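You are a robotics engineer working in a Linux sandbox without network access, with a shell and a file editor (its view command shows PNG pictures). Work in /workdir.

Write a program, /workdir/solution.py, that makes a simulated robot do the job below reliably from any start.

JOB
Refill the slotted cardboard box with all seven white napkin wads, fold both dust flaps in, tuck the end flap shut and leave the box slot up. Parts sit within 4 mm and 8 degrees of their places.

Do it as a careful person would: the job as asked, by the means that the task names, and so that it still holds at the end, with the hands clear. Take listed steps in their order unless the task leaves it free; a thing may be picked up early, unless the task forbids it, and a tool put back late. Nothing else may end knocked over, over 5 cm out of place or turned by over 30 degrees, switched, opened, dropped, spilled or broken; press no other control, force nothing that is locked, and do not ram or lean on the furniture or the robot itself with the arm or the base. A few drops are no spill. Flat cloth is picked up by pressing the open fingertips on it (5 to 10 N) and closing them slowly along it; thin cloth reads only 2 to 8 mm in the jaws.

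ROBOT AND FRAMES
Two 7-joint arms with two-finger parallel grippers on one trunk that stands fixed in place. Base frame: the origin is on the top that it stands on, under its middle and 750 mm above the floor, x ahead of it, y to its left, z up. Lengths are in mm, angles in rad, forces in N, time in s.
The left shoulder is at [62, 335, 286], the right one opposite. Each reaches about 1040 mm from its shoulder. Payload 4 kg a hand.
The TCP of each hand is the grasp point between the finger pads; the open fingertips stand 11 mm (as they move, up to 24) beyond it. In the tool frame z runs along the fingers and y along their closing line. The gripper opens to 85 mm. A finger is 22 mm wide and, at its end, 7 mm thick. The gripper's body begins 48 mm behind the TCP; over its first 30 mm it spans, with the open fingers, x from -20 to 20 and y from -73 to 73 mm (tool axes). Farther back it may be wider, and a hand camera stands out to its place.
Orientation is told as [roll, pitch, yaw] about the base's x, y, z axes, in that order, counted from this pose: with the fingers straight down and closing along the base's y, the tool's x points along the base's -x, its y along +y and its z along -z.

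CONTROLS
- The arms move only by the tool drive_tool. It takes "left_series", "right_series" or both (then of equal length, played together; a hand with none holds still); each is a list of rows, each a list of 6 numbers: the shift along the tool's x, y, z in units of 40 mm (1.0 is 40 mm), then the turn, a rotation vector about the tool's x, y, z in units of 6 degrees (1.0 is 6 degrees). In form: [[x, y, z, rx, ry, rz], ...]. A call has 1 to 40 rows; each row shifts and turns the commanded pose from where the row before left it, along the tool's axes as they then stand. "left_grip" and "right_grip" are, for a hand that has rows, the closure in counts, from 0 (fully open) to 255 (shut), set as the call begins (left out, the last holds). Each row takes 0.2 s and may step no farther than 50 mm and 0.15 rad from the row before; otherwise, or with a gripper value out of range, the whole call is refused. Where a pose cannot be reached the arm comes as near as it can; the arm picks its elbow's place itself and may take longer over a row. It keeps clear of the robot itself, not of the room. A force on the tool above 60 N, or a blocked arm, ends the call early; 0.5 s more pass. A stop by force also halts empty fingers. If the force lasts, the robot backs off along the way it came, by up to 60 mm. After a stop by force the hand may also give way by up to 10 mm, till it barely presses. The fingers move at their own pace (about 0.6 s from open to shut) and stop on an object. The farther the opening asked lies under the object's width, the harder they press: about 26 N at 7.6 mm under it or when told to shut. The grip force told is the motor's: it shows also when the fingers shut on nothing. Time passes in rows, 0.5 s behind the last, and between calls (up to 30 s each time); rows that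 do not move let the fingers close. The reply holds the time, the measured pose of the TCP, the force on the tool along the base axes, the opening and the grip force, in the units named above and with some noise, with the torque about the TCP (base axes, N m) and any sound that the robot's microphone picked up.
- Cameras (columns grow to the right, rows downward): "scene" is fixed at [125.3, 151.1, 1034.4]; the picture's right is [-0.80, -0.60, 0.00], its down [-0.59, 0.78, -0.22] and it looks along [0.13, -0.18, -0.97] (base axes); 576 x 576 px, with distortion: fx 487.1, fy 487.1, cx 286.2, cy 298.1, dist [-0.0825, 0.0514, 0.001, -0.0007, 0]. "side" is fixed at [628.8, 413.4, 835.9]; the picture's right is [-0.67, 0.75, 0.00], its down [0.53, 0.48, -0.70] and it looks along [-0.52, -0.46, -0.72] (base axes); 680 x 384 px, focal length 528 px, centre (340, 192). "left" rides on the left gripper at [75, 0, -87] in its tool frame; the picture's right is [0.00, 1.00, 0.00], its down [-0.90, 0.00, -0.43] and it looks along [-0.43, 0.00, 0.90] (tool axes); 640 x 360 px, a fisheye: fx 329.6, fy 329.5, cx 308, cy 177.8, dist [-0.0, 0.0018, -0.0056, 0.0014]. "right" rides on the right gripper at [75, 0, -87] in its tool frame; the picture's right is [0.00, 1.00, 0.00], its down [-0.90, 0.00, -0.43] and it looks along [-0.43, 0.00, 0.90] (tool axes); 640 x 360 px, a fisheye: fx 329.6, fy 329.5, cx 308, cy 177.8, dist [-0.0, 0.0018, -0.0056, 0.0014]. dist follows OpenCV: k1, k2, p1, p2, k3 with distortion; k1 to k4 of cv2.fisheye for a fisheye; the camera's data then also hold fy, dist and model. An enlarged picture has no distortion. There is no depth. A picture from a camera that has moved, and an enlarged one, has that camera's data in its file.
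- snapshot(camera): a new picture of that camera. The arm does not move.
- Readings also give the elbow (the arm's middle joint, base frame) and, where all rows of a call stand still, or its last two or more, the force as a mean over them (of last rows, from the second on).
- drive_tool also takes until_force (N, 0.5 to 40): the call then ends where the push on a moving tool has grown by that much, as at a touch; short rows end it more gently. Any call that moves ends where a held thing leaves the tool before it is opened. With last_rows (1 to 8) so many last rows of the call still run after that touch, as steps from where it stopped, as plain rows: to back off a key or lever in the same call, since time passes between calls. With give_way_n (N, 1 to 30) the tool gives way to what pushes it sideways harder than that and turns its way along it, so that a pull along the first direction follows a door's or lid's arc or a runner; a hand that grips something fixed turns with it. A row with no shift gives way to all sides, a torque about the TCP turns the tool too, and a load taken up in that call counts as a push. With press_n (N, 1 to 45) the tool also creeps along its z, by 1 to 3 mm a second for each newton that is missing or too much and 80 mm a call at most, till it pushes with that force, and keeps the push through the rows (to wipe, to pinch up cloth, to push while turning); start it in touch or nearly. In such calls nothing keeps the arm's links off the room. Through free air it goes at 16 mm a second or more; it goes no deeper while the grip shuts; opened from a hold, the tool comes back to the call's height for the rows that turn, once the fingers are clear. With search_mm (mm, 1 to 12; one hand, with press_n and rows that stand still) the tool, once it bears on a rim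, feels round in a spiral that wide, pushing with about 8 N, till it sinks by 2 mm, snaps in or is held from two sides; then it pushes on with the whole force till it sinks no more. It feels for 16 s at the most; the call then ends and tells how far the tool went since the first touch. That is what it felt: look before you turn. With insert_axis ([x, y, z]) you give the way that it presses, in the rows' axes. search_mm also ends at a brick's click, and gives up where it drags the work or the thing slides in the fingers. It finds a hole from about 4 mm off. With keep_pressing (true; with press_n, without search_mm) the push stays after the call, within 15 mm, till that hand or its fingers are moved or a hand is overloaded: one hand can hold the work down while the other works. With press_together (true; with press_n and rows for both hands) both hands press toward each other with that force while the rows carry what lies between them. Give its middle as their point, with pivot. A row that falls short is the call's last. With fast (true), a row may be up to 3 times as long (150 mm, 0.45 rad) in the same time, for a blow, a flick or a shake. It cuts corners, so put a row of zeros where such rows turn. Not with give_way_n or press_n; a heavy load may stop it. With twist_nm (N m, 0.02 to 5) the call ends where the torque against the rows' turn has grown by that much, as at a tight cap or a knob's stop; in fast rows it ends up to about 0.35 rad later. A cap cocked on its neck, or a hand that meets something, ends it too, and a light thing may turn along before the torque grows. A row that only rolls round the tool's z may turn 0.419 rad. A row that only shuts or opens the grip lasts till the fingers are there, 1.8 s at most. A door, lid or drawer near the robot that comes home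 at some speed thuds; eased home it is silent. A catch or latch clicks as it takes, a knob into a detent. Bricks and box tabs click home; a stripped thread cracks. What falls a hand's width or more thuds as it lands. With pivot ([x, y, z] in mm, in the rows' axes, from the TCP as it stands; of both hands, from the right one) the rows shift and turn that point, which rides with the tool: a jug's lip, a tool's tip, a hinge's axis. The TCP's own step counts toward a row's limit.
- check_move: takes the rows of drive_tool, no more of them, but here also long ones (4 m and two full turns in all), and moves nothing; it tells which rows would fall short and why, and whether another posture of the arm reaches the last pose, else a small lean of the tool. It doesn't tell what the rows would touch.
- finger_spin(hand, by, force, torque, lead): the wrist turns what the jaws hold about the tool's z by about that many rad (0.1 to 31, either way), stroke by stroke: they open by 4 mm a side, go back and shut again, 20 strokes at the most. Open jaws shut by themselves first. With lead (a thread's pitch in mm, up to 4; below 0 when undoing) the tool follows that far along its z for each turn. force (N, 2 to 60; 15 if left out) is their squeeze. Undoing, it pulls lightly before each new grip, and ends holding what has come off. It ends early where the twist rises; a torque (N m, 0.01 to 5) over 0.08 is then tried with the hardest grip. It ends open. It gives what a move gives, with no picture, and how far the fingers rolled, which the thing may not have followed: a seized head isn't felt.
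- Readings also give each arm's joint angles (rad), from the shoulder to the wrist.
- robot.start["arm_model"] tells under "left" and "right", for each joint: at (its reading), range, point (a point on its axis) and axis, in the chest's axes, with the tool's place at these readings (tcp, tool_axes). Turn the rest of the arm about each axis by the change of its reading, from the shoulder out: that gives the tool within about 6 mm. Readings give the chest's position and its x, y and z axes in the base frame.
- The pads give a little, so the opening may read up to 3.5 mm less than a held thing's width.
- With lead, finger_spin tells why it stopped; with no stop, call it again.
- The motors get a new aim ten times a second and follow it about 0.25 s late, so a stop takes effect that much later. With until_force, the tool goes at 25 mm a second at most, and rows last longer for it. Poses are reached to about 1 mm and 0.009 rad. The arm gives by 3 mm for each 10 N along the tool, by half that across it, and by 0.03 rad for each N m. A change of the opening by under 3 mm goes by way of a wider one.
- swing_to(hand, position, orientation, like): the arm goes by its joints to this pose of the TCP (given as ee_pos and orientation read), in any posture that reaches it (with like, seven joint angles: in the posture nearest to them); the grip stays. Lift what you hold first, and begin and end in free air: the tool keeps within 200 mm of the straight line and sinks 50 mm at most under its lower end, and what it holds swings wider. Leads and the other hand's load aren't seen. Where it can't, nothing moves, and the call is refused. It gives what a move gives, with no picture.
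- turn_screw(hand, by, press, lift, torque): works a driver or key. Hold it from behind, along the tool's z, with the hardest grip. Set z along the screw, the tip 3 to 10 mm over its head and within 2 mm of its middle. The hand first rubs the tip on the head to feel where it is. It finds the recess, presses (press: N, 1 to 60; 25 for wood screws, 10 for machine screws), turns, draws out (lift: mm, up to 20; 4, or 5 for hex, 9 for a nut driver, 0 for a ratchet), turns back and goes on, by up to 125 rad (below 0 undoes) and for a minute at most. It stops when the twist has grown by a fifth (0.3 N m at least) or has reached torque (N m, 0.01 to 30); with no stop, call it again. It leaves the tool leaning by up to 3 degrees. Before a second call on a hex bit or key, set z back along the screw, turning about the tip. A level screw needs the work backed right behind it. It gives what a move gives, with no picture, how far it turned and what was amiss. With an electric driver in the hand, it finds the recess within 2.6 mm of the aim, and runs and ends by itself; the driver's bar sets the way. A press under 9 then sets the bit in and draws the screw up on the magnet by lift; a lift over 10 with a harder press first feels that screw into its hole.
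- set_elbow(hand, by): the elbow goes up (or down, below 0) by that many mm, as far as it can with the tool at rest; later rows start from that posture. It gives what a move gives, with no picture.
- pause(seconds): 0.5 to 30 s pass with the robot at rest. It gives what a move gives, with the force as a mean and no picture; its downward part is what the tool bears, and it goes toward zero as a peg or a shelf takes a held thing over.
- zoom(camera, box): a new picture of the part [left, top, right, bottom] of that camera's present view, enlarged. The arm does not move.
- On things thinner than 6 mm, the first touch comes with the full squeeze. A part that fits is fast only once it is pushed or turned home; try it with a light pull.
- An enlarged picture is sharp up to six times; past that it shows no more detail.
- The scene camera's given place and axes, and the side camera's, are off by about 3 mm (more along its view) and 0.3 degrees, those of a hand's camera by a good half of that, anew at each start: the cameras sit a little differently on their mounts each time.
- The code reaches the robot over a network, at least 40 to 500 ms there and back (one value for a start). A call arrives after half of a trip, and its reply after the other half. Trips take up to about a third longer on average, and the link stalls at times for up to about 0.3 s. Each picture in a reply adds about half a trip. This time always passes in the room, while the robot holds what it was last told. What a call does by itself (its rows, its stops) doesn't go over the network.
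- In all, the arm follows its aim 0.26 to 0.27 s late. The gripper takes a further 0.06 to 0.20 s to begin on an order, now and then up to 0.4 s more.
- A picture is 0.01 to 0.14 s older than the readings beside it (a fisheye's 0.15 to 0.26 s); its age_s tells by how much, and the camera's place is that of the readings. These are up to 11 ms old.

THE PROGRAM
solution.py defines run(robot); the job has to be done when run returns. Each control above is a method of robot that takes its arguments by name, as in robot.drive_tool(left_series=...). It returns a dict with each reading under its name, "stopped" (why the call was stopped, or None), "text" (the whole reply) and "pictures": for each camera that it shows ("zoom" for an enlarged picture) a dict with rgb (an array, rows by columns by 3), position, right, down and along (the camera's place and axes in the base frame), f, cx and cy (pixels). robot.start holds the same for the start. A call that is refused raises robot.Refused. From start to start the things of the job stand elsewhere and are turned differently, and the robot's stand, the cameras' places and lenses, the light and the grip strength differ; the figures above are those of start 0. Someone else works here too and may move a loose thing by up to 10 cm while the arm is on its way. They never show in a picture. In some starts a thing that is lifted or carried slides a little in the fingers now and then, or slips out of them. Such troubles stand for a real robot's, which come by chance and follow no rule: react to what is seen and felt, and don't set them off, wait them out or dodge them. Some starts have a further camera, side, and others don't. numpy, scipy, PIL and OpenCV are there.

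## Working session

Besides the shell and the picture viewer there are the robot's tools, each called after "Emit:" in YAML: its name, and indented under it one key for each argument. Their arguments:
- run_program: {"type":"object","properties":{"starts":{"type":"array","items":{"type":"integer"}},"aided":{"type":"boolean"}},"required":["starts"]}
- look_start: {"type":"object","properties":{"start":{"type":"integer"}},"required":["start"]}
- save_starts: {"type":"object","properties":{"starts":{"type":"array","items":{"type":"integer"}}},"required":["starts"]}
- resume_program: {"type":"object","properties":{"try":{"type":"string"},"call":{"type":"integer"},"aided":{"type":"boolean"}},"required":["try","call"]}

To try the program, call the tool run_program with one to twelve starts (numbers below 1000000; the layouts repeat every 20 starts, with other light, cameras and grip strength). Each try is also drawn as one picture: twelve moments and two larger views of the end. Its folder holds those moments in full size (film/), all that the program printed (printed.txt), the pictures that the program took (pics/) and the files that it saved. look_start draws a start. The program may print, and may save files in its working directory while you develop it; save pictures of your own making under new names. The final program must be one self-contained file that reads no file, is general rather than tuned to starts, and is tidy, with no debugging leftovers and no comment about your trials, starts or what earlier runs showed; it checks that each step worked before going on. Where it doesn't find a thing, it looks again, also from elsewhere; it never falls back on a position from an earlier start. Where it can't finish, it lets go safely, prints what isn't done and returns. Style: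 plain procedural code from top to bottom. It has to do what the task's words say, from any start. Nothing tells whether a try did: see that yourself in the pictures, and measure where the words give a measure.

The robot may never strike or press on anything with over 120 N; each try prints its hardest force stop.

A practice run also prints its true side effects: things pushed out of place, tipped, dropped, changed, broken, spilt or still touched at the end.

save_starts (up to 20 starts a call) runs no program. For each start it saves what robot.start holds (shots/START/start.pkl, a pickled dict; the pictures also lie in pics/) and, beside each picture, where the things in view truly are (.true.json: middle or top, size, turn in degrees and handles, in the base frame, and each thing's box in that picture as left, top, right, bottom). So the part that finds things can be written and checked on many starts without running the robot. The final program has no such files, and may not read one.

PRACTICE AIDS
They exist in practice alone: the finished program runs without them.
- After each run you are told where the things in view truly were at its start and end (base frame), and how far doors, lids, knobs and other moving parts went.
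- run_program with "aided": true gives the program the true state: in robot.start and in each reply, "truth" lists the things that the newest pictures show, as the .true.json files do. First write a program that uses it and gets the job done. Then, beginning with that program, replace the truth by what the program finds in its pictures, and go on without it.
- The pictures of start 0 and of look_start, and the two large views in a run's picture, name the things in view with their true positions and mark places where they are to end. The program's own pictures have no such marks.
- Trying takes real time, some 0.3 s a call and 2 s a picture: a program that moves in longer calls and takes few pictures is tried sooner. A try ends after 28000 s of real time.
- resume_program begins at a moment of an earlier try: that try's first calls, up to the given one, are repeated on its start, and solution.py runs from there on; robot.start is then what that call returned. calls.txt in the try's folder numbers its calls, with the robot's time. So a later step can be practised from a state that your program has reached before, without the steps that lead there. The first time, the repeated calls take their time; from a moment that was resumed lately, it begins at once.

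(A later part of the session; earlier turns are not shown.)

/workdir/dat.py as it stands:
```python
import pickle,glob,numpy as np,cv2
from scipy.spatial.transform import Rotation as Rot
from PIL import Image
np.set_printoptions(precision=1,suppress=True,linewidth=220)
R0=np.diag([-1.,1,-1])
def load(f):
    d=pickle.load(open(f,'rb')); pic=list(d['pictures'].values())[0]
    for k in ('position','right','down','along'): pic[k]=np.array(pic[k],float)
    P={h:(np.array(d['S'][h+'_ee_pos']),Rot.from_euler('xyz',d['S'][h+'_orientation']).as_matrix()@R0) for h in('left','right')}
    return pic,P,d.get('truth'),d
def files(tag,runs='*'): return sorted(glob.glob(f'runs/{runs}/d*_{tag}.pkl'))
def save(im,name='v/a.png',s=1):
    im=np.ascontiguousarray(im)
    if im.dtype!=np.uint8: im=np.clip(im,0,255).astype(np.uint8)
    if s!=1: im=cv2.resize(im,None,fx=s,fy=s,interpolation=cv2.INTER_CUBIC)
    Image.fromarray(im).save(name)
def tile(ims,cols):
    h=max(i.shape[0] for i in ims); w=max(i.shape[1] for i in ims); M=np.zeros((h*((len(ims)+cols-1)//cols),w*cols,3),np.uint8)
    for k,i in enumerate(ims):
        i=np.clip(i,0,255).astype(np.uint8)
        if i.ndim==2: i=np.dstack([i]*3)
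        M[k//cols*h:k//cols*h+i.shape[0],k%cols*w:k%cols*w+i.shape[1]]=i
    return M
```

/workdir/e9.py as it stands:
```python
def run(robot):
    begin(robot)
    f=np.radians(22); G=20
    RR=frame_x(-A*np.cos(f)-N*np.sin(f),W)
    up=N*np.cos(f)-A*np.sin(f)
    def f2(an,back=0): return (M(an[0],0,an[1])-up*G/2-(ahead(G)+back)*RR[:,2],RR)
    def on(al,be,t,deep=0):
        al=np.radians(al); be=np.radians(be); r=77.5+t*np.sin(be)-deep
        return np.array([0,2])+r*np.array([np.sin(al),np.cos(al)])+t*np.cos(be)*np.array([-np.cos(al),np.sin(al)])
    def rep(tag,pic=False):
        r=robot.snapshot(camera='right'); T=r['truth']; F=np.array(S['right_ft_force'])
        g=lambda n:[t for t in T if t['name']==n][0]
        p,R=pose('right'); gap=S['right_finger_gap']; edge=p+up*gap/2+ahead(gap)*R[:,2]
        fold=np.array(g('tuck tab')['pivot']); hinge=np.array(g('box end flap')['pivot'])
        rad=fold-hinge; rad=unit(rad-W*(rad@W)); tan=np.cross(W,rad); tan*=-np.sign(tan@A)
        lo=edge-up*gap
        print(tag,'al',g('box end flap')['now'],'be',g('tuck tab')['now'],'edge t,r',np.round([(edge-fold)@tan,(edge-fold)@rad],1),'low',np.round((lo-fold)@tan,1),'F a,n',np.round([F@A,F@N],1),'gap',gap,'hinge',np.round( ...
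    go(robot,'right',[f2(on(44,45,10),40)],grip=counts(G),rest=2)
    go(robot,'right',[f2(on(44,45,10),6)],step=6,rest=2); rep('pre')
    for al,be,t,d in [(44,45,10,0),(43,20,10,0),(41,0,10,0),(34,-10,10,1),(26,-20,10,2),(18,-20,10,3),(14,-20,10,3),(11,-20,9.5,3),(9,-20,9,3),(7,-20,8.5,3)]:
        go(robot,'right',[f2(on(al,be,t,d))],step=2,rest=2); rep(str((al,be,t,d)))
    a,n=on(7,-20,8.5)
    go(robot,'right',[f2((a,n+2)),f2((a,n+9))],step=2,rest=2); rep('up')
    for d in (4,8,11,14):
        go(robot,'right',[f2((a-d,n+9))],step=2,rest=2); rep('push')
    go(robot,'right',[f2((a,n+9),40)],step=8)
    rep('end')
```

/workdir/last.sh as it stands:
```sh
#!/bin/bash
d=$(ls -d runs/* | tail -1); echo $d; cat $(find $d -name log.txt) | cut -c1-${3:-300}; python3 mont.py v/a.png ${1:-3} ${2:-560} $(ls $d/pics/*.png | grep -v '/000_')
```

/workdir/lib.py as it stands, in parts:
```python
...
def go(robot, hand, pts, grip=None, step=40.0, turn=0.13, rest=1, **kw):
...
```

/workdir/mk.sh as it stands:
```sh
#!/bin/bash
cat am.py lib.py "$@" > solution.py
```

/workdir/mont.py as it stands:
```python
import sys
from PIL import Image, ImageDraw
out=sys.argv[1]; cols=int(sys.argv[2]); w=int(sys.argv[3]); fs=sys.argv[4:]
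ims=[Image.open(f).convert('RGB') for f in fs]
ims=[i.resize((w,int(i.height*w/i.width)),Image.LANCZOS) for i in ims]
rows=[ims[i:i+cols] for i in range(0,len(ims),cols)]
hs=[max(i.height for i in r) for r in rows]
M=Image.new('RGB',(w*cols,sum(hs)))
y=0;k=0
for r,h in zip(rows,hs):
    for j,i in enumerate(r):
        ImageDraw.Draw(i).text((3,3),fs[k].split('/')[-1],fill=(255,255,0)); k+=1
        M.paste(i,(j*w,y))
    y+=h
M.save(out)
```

Emit:
resume_program:
  try: "013_start0"
  call: 110
  aided: true

```text
start 0: the program ran to its end; ended at 296 s after 35 calls; force stops 0; side effects: napkin box is still touched; picture: runs/014_start0/film.png
truly, at the start (base frame, mm): slotted cardboard box middle [180.0, 81.0, 41.0], turned 88.0 degrees; white napkin wad middle [388.0, -145.0, 61.0], turned 92.0 degrees; white napkin wad middle [346.0, -147.0, 61.0], turned 92.0 degrees; white napkin wad middle [304.0, -148.0, 61.0], turned 92.0 degrees; white napkin wad middle [262.0, -149.0, 61.0], turned 92.0 degrees; white napkin wad middle [220.0, -156.0, 61.0], turned 91.0 degrees; white napkin wad middle [178.0, -153.0, 61.0], turned 92.0 degrees; white napkin wad middle [136.0, -152.0, 61.0], turned 92.0 degrees; wooden peg rack middle [262.0, -149.0, 28.0], turned 92.0 degrees; front dust flap middle [244.0, -27.0, 39.0], turned to 111.6 degrees (shut 0.0, open 120.0); tuck tab middle [175.0, -77.0, 47.0], turned to 41.9 degrees (shut 0.0, open 80.0)
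truly, at the end (base frame, mm): slotted cardboard box middle [282.0, 226.0, 104.0], turned 53.0 degrees; white napkin wad middle [271.0, 211.0, 72.0], turned -127.0 degrees; white napkin wad middle [282.0, 211.0, 77.0], turned -127.0 degrees; white napkin wad middle [283.0, 218.0, 82.0], turned -127.0 degrees; white napkin wad middle [288.0, 222.0, 88.0], turned -127.0 degrees; white napkin wad middle [294.0, 227.0, 93.0], turned -127.0 degrees; white napkin wad middle [298.0, 231.0, 99.0], turned -127.0 degrees; white napkin wad middle [301.0, 237.0, 104.0], turned -127.0 degrees; tuck tab middle [269.0, 207.0, 191.0], turned to 3.1 degrees (shut 0.0, open 80.0); box end flap middle [248.0, 180.0, 174.0], turned to -0.0 degrees (shut 0.0, open 90.0); rear dust flap middle [213.0, 205.0, 171.0], turned to 1.5 degrees (shut 0.0, open 120.0); front dust flap middle [283.0, 153.0, 171.0], turned to 1.5 degrees (shut 0.0, open 120.0); wooden peg rack middle [261.0, -149.0, 28.0], turned 92.0 degrees; artificial rose bunch middle [-157.0, 195.0, 129.0], turned 90.0 degrees
truly, parts that move: front dust flap turns from 0 (shut) to 120 (open) degrees: 111.6 at the start, -1 to 111.7 on the way, 1.5 at the end; tuck tab turns from 0 (shut) to 80 (open) degrees: 41.9 at the start, -12.4 to 44.9 on the way, 3.1 at the end; rear dust flap turns from 0 (shut) to 120 (open) degrees: 111.7 at the start, -4.4 to 111.8 on the way, 1.5 at the end; box end flap turns from 0 (shut) to 90 (open) degrees: 60.5 at the start, -0 to 75 on the way, -0 at the end
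```

```bash
cd /workdir; ./last.sh 4 480 220
```

```text
runs/014_start0
pre al 45.2 be 44.9 edge t,r [ 7.1 12.4] low -11.0 F a,n [0.2 0.2] gap 19.7 hinge [1.3 1.9] len 76.3
(44, 45, 10, 0) al 44.6 be 31.8 edge t,r [9.2 6.8] low -8.8 F a,n [-0.1  0.5] gap 19.7 hinge [1.7 1.4] len 76.4
(43, 20, 10, 0) al 42.6 be 21.9 edge t,r [10.4  4.7] low -7.5 F a,n [-0.4  1.2] gap 19.7 hinge [0.6 1.2] len 76.6
(41, 0, 10, 0) al 40.3 be 7.3 edge t,r [11.4  2. ] low -6.0 F a,n [0.3 1.1] gap 19.7 hinge [1.5 0.2] len 76.2
(34, -10, 10, 1) al 33.4 be 1.6 edge t,r [11.4  0.4] low -4.8 F a,n [1.3 0.8] gap 19.7 hinge [1.5 0.2] len 76.3
(26, -20, 10, 2) al 25.5 be -11.9 edge t,r [11.3 -2.6] low -3.4 F a,n [0.3 0.8] gap 19.7 hinge [0.2 0.1] len 76.5
(18, -20, 10, 3) al 17.5 be -12.4 edge t,r [11.7 -2.5] low -1.1 F a,n [1.2 1.5] gap 20.1 hinge [ 0.7 -0.5] len 76.7
(14, -20, 10, 3) al 13.6 be -8.7 edge t,r [10.6 -2.1] low -1.1 F a,n [0.7 1.9] gap 20.1 hinge [ 0.7 -0.5] len 77.0
(11, -20, 9.5, 3) al 10.1 be -5.8 edge t,r [10.  -1.5] low -1.0 F a,n [0.3 2.3] gap 20.1 hinge [-0.  -1.1] len 77.2
(9, -20, 9, 3) al 8.3 be -4.3 edge t,r [ 9.3 -0.9] low -1.2 F a,n [0.9 2. ] gap 20.1 hinge [-0.  -1.1] len 76.6
(7, -20, 8.5, 3) al 7.0 be -1.7 edge t,r [ 8.4 -0.1] low -1.4 F a,n [2.1 2. ] gap 20.2 hinge [ 0.3 -1.6] len 76.6
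up al 4.9 be -0.8 edge t,r [7.3 8.8] low -1.5 F a,n [-0.3 -0.8] gap 19.4 hinge [1.7 1.4] len 76.5
push al 2.2 be 1.1 edge t,r [6.5 8.4] low -1.3 F a,n [-0.1  0.8] gap 19.4 hinge [1.7 1.4] len 76.6
r t=290.7 [261. 199. 217.] err 1.3 F [-0.8, -2.5, 3.0] gap 20.1 q [0.7, 0.7, -1.1, 1.5, -2.2, -1.1, 0.6] elb [ 286. -167.  606.]  heard: thud
push al -0.0 be 3.1 edge t,r [6.  8.9] low -1.4 F a,n [3.9 0. ] gap 20.1 hinge [1.  0.8] len 77.0
r t=292.2 [262. 200. 216.] err 3.1 F [-2.4, -3.6, 4.6] gap 20.1 q [0.7, 0.7, -1.1, 1.5, -2.2, -1.1, 0.6] elb [ 286. -165.  603.]  
push al -0.0 be 3.1 edge t,r [6.  9.4] low -1.5 F a,n [ 6.3 -0.4] gap 20.1 hinge [-0.7  1.2] len 76.4
r t=293.7 [262. 201. 214.] err 4.1 F [-3.2, -7.0, 7.4] gap 20.6 q [0.7, 0.7, -1.1, 1.5, -2.2, -1.1, 0.6] elb [ 284. -162.  601.]  
push al -0.0 be 3.1 edge t,r [6.9 9.5] low -1.0 F a,n [10.5 -1. ] gap 20.6 hinge [-2.7  0.5] len 77.0
end al -0.0 be 3.1 edge t,r [-37.7  23.4] low -44.8 F a,n [-0.8  0. ] gap 19.3 hinge [1.7 1.4] len 76.8
```

```bash
cd /workdir; python3 - <<'EOF'
from dat import *
fs=sorted(f for f in glob.glob('runs/014_start0/pics/*right.png'))[-16:]
ims=[np.array(Image.open(f).convert('RGB'))[20:320,220:420] for f in fs]
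ims=[ims[i] for i in (0,3,5,6,7,8,9,10,11,13,15)]
for s in (0,9):
    for t in('entering','tucked'): ims.append(load(files(t,f'013_start{s}')[0])[0]['rgb'][20:320,220:420])
save(tile(ims,5),s=1.8)
EOF
```

```text
(no output)
```

View /workdir/v/a.png

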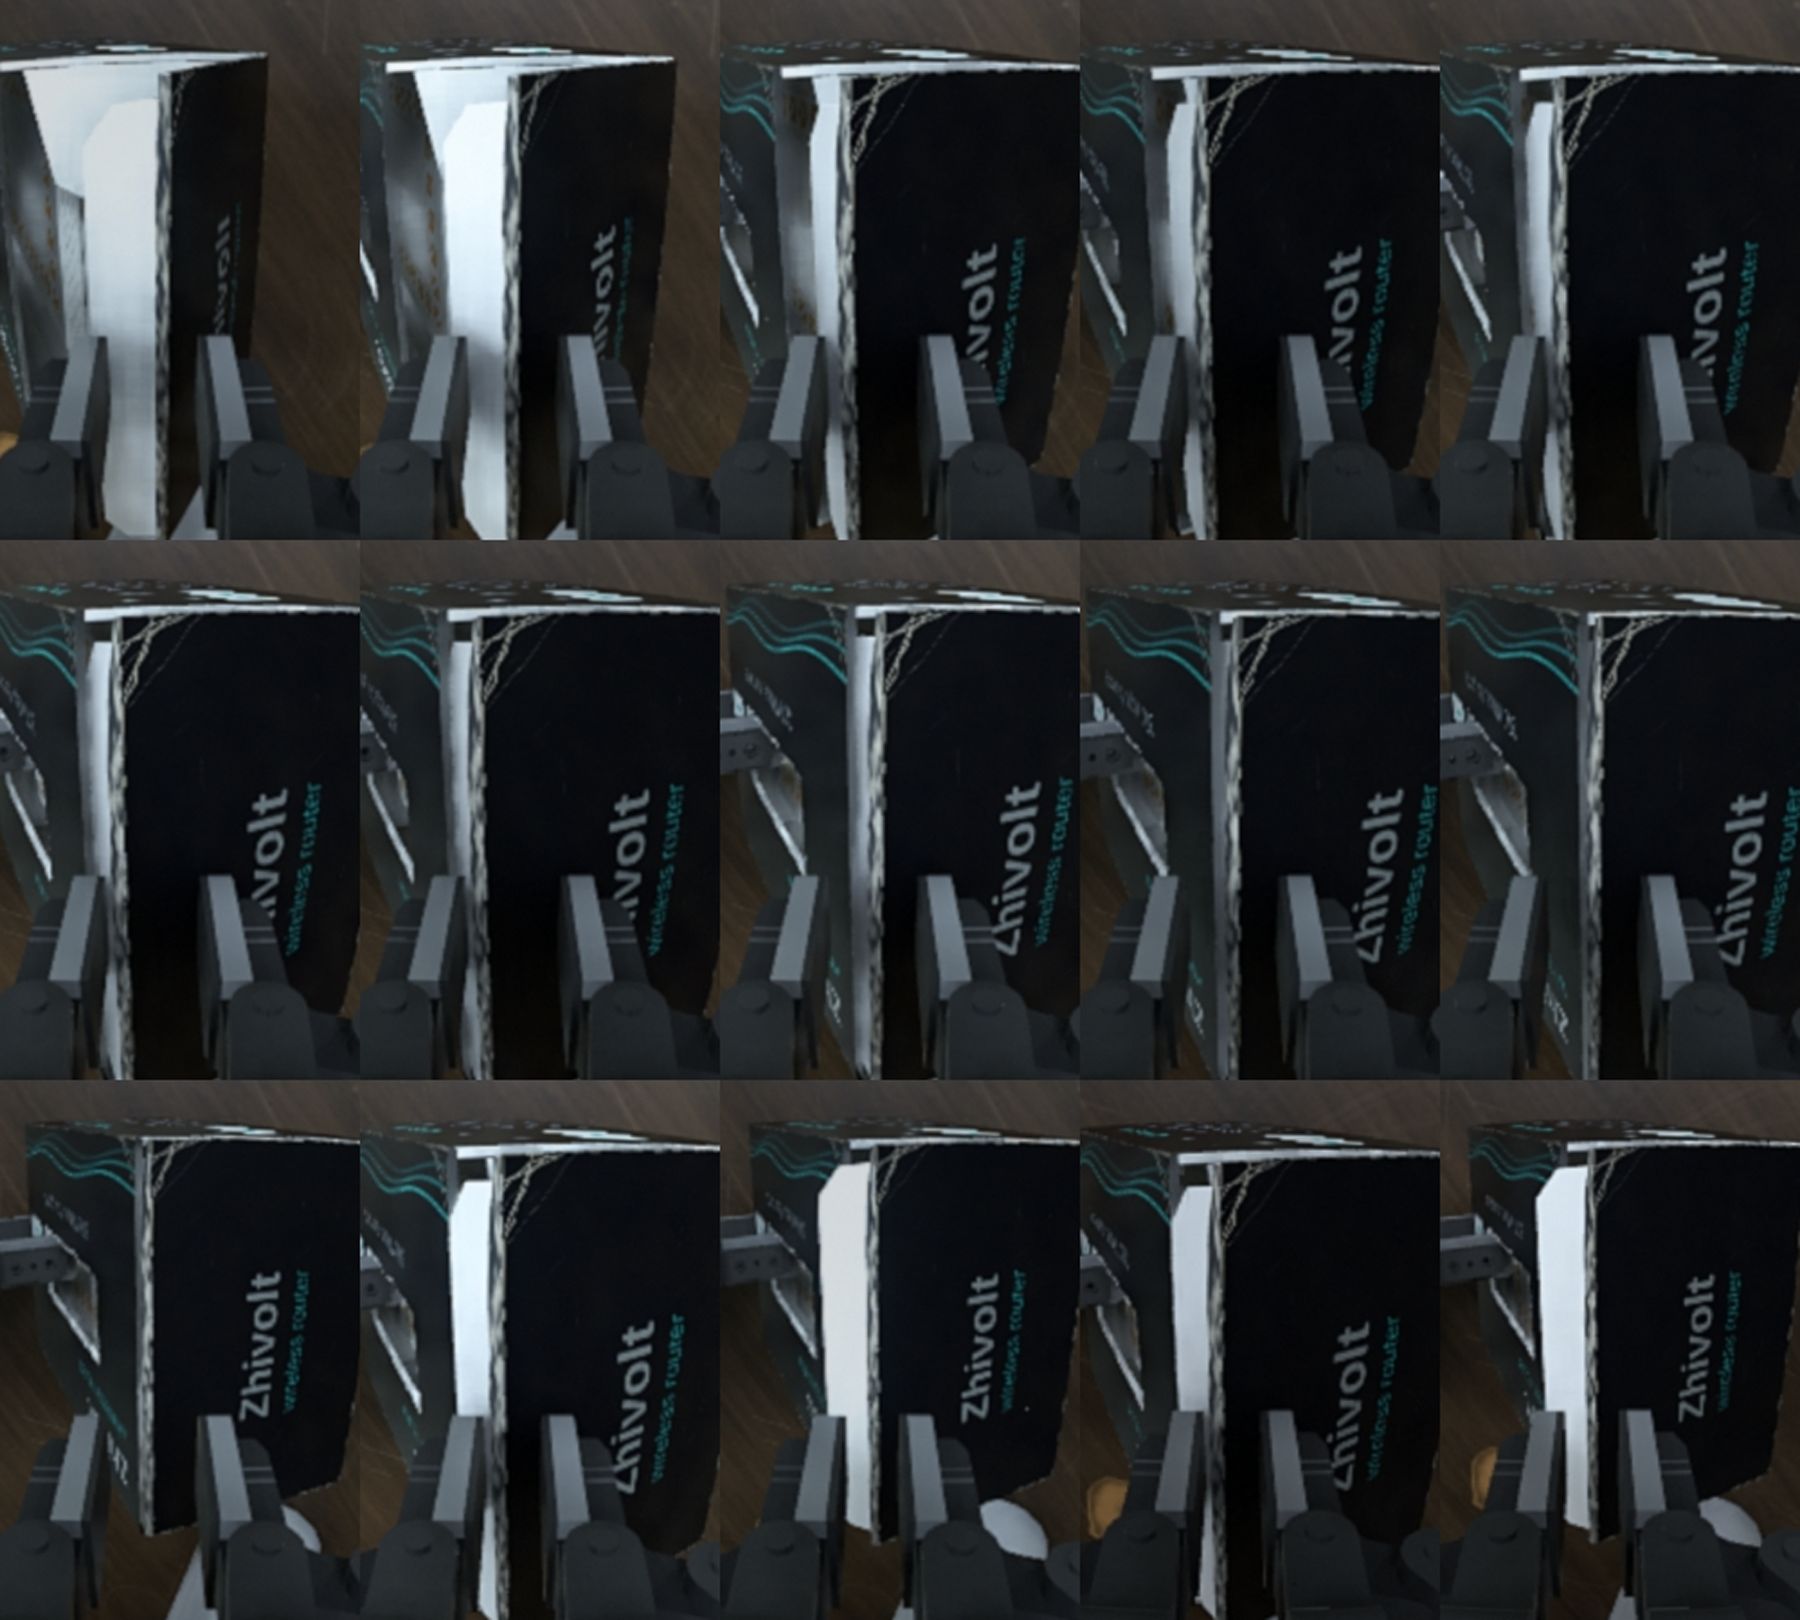

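```bash
cd /workdir; python3 - <<'EOF'
s=open('e9.py').read()
i=s.index("    for al,be,t,d in"); j=s.index("    a,n=on(7")
s=s[:i]+'''    D=9
    go(robot,'right',[f2(on(*x)) for x in [(44,45,10,0),(43,20,10,0),(41,0,10,0),(34,-10,10,D/3),(26,-20,10,D*2/3),(18,-20,10,D)]],step=2,rest=2); rep('18')
    for al,be,t,d in [(14,-20,10,D),(11,-20,9.5,D),(9,-20,9,D),(7.5,-20,8.5,D)]:
        go(robot,'right',[f2(on(al,be,t,d))],step=2,rest=2); rep(str((al,be,t,d)))
'''+s[j:]
s=s.replace("on(7,-20,8.5)","on(7.5,-20,8.5)").replace("for d in (4,8,11,14)","for d in (4,9)")
open('e9.py','w').write(s)
EOF
./mk.sh a0.py e9.py
```

```text
(no output)
```

Emit:
resume_program:
  try: "013_start0"
  call: 110
  aided: true

```text
start 0: the program ran to its end; ended at 288 s after 21 calls; force stops 0; side effects: napkin box is still touched; picture: runs/015_start0/film.png
truly, at the start (base frame, mm): slotted cardboard box middle [180.0, 81.0, 41.0], turned 88.0 degrees; white napkin wad middle [388.0, -145.0, 61.0], turned 92.0 degrees; white napkin wad middle [346.0, -147.0, 61.0], turned 92.0 degrees; white napkin wad middle [304.0, -148.0, 61.0], turned 92.0 degrees; white napkin wad middle [262.0, -149.0, 61.0], turned 92.0 degrees; white napkin wad middle [220.0, -156.0, 61.0], turned 91.0 degrees; white napkin wad middle [178.0, -153.0, 61.0], turned 92.0 degrees; white napkin wad middle [136.0, -152.0, 61.0], turned 92.0 degrees; wooden peg rack middle [262.0, -149.0, 28.0], turned 92.0 degrees; front dust flap middle [244.0, -27.0, 39.0], turned to 111.6 degrees (shut 0.0, open 120.0); tuck tab middle [175.0, -77.0, 47.0], turned to 41.9 degrees (shut 0.0, open 80.0)
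truly, at the end (base frame, mm): slotted cardboard box middle [283.0, 226.0, 104.0], turned 53.0 degrees; white napkin wad middle [301.0, 237.0, 104.0], turned -127.0 degrees; tuck tab middle [269.0, 207.0, 191.0], turned to 3.1 degrees (shut 0.0, open 80.0); box end flap middle [248.0, 180.0, 174.0], turned to -0.0 degrees (shut 0.0, open 90.0); rear dust flap middle [213.0, 205.0, 170.0], turned to 1.5 degrees (shut 0.0, open 120.0); front dust flap middle [283.0, 153.0, 171.0], turned to 1.5 degrees (shut 0.0, open 120.0); wooden peg rack middle [261.0, -149.0, 28.0], turned 92.0 degrees; artificial rose bunch middle [-157.0, 195.0, 129.0], turned 90.0 degrees
truly, parts that move: front dust flap turns from 0 (shut) to 120 (open) degrees: 111.6 at the start, 1.5 to 111.6 on the way, 1.5 at the end; tuck tab turns from 0 (shut) to 80 (open) degrees: 41.9 at the start, -34.7 to 44.9 on the way, 3.1 at the end; box end flap turns from 0 (shut) to 90 (open) degrees: 45.2 at the start, -0 to 45.2 on the way, -0 at the end; rear dust flap turns from 0 (shut) to 120 (open) degrees: 16.9 at the start, 1.5 to 16.9 on the way, 1.5 at the end
```

```bash
cd /workdir; ./last.sh 4 480 220
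```

```text
runs/015_start0
pre al 45.2 be 44.9 edge t,r [ 7.1 12.4] low -11.0 F a,n [0.2 0.2] gap 19.7 hinge [1.3 1.9] len 76.3
18 al 17.2 be -34.7 edge t,r [10.7 -6.3] low -2.2 F a,n [0.7 2.2] gap 20.0 hinge [-0.  -1.1] len 75.5
r t=275.3 [248. 181. 215.] err 1.1 F [1.0, 1.8, 4.0] gap 20.5 q [0.6, 0.7, -1.1, 1.6, -2.2, -1.0, 0.5] elb [ 277. -179.  612.]  
(14, -20, 10, 9) al 14.1 be -31.6 edge t,r [10.6 -5.7] low -1.7 F a,n [1.8 4.1] gap 20.5 hinge [-0.8 -1.8] len 75.8
r t=276.8 [250. 183. 213.] err 1.2 F [0.4, 0.9, 4.2] gap 20.9 q [0.6, 0.7, -1.1, 1.6, -2.2, -1.0, 0.5] elb [ 278. -176.  611.]  
(11, -20, 9.5, 9) al 11.6 be -29.1 edge t,r [10.9 -5.1] low -1.1 F a,n [2.6 3.4] gap 20.9 hinge [-1.2 -2.9] len 76.6
r t=278.1 [250. 184. 212.] err 1.6 F [0.8, 1.3, 3.8] gap 21.0 q [0.6, 0.7, -1.1, 1.6, -2.2, -1.0, 0.5] elb [ 278. -174.  611.]  
(9, -20, 9, 9) al 10.4 be -27.2 edge t,r [10.4 -5. ] low -1.1 F a,n [1.9 3.6] gap 21.0 hinge [-1.2 -2.9] len 76.7
r t=279.4 [251. 184. 211.] err 1.6 F [1.1, 0.6, 5.0] gap 21.0 q [0.6, 0.7, -1.1, 1.6, -2.2, -1.0, 0.5] elb [ 278. -176.  608.]  
(7.5, -20, 8.5, 9) al 9.5 be -26.4 edge t,r [10.1 -4.9] low -1.1 F a,n [3.1 4.1] gap 21.0 hinge [-1.2 -2.9] len 76.8
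up al 3.5 be 0.1 edge t,r [3.9 7.5] low -4.5 F a,n [ 0.  -0.5] gap 19.8 hinge [1.3 1.9] len 76.3
push al 2.9 be 0.6 edge t,r [6.7 9. ] low -1.6 F a,n [-0.1  0.1] gap 19.8 hinge [1.  0.8] len 76.7
r t=285.9 [262. 199. 217.] err 1.9 F [-1.9, -0.6, 1.9] gap 19.8 q [0.7, 0.7, -1.1, 1.5, -2.2, -1.1, 0.6] elb [ 284. -166.  600.]  heard: thud
push al -0.0 be 3.1 edge t,r [6.  9.4] low -1.4 F a,n [ 2.5 -0. ] gap 19.8 hinge [0.6 1.2] len 76.4
end al -0.0 be 3.1 edge t,r [-37.6  23. ] low -45.0 F a,n [0.7 0.4] gap 19.8 hinge [1.3 1.9] len 76.4
```

```bash
cd /workdir; python3 - <<'EOF'
from dat import *
ims=[]
for t in('boxhigh','boxlow','boxgrip','boxwork','boxfull'):
    for s in (0,3,9): ims.append(load(files(t,f'013_start{s}')[0])[0]['rgb'])
save(tile(ims,3))
EOF
```

```text
(no output)
```

View /workdir/v/a.png

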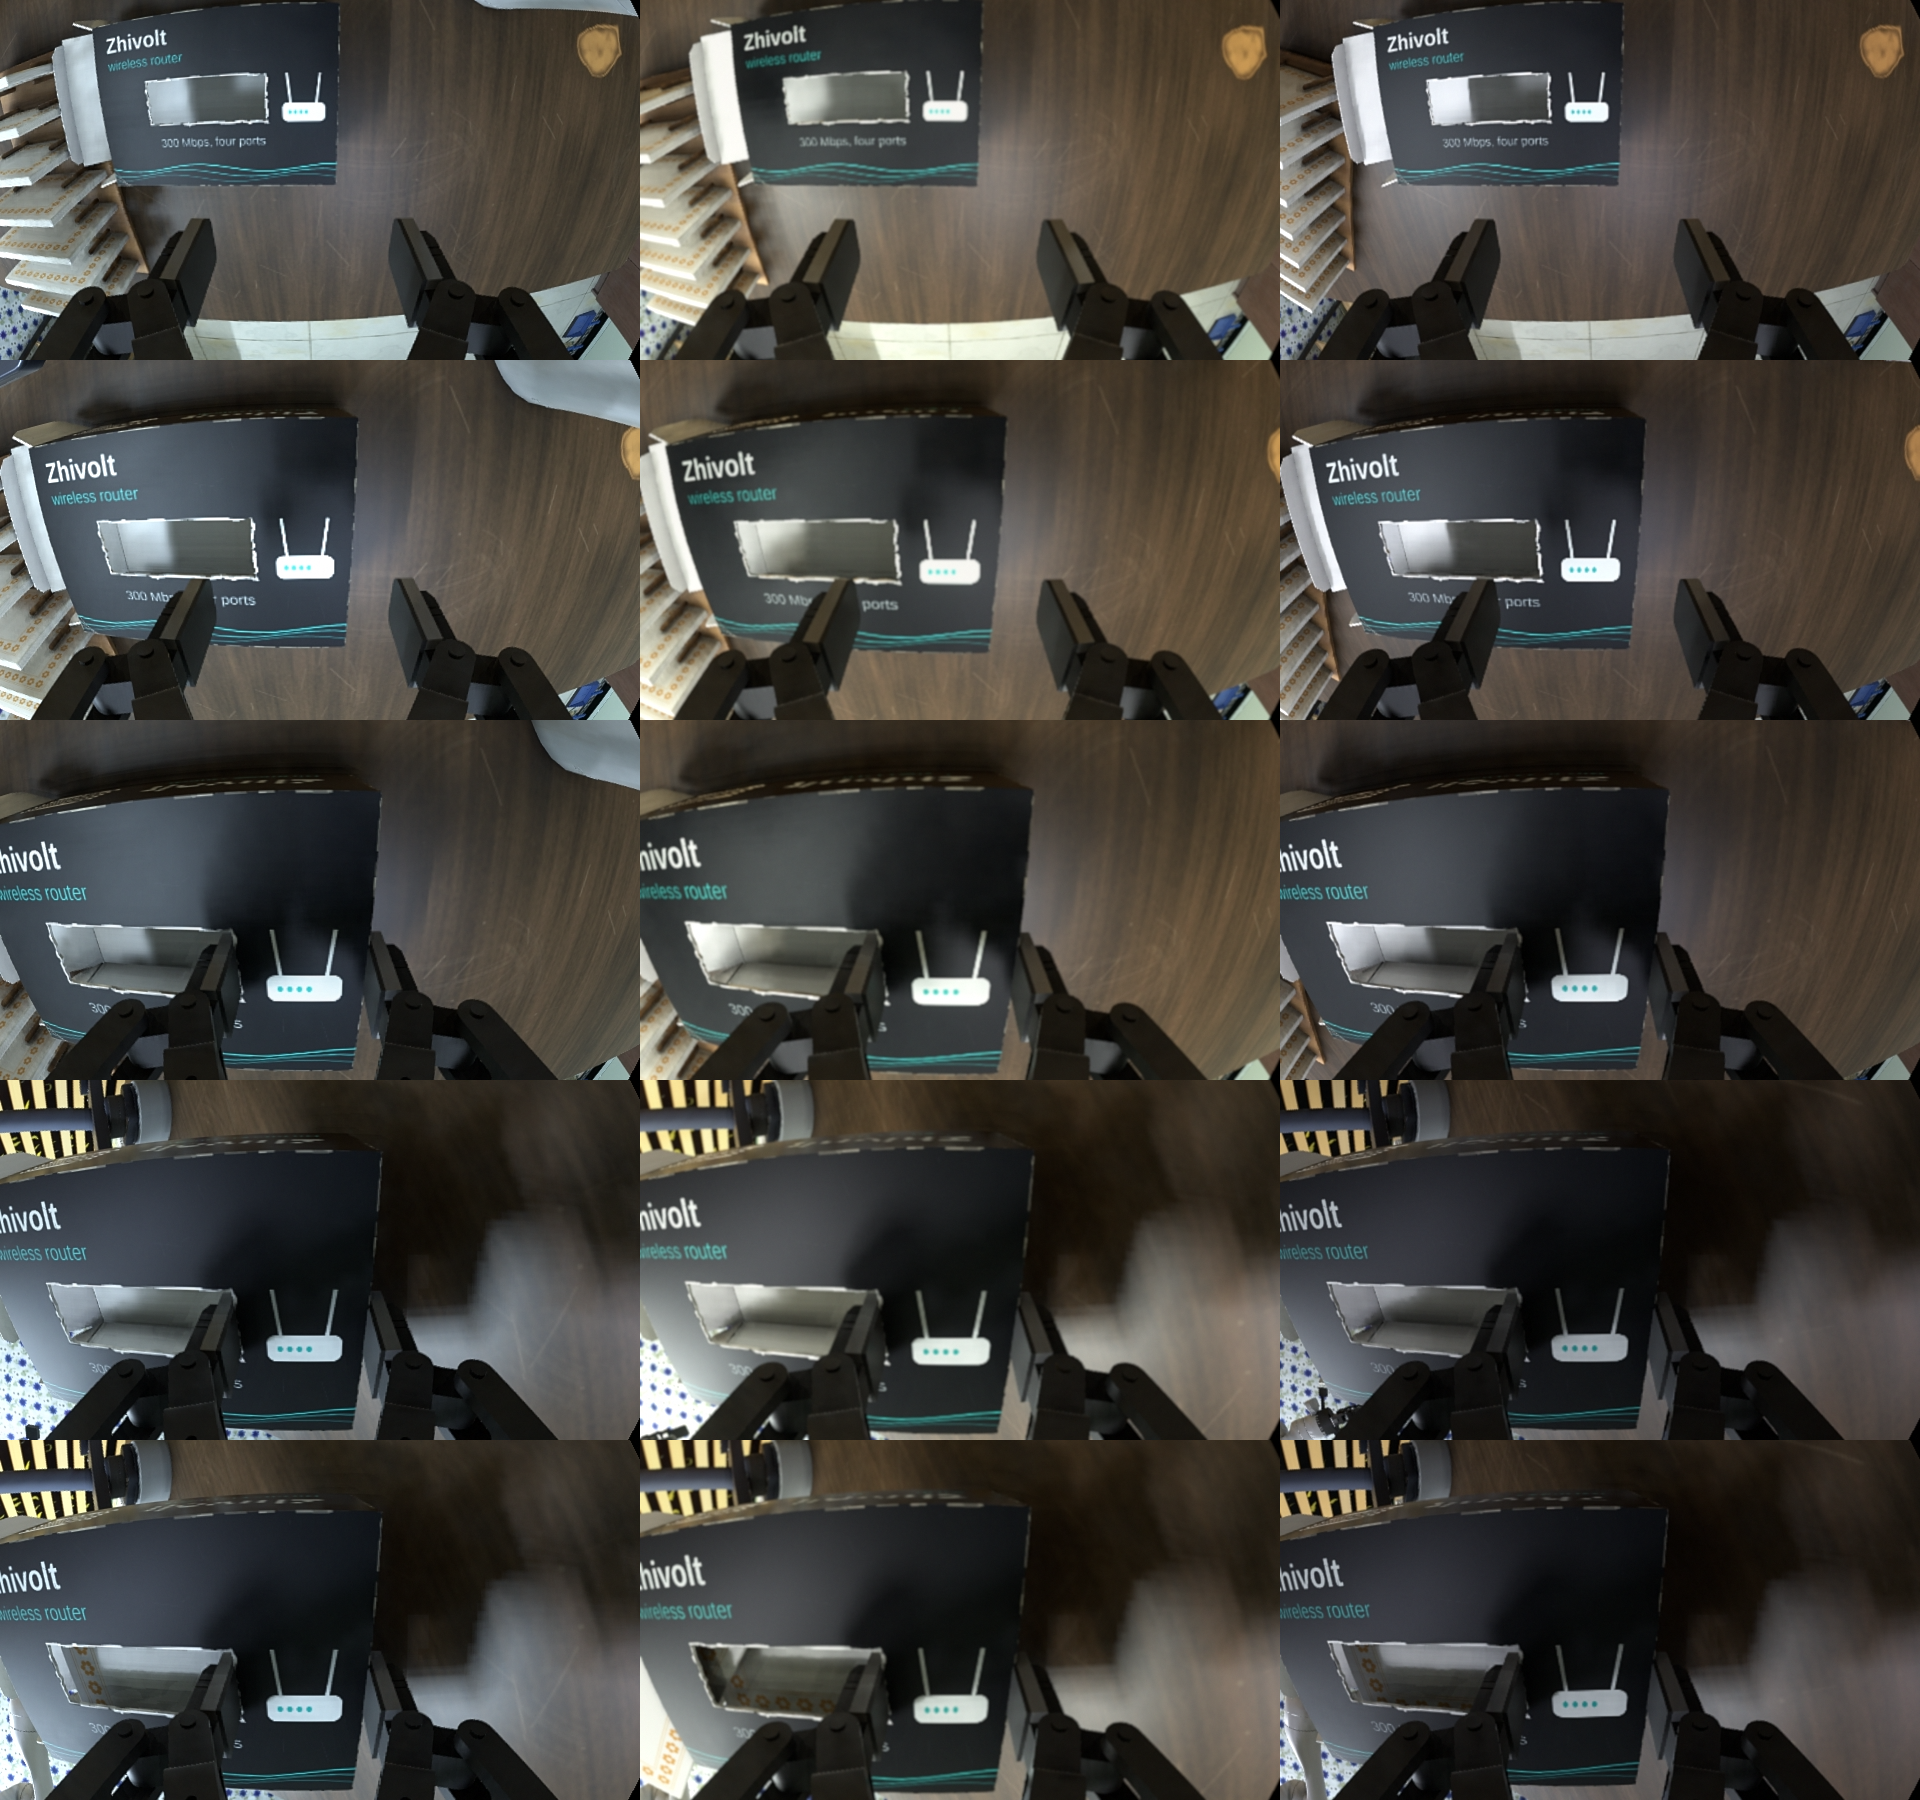

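```bash
cd /workdir; python3 - <<'EOF'
from dat import *
ims=[]
for t in('survey','hover0','hover3','hover6','mouth','folded','pressed'):
    for s in (0,3,9): ims.append(load(files(t,f'013_start{s}')[0])[0]['rgb'])
save(tile(ims,3),s=.8)
EOF
```

```text
(no output)
```

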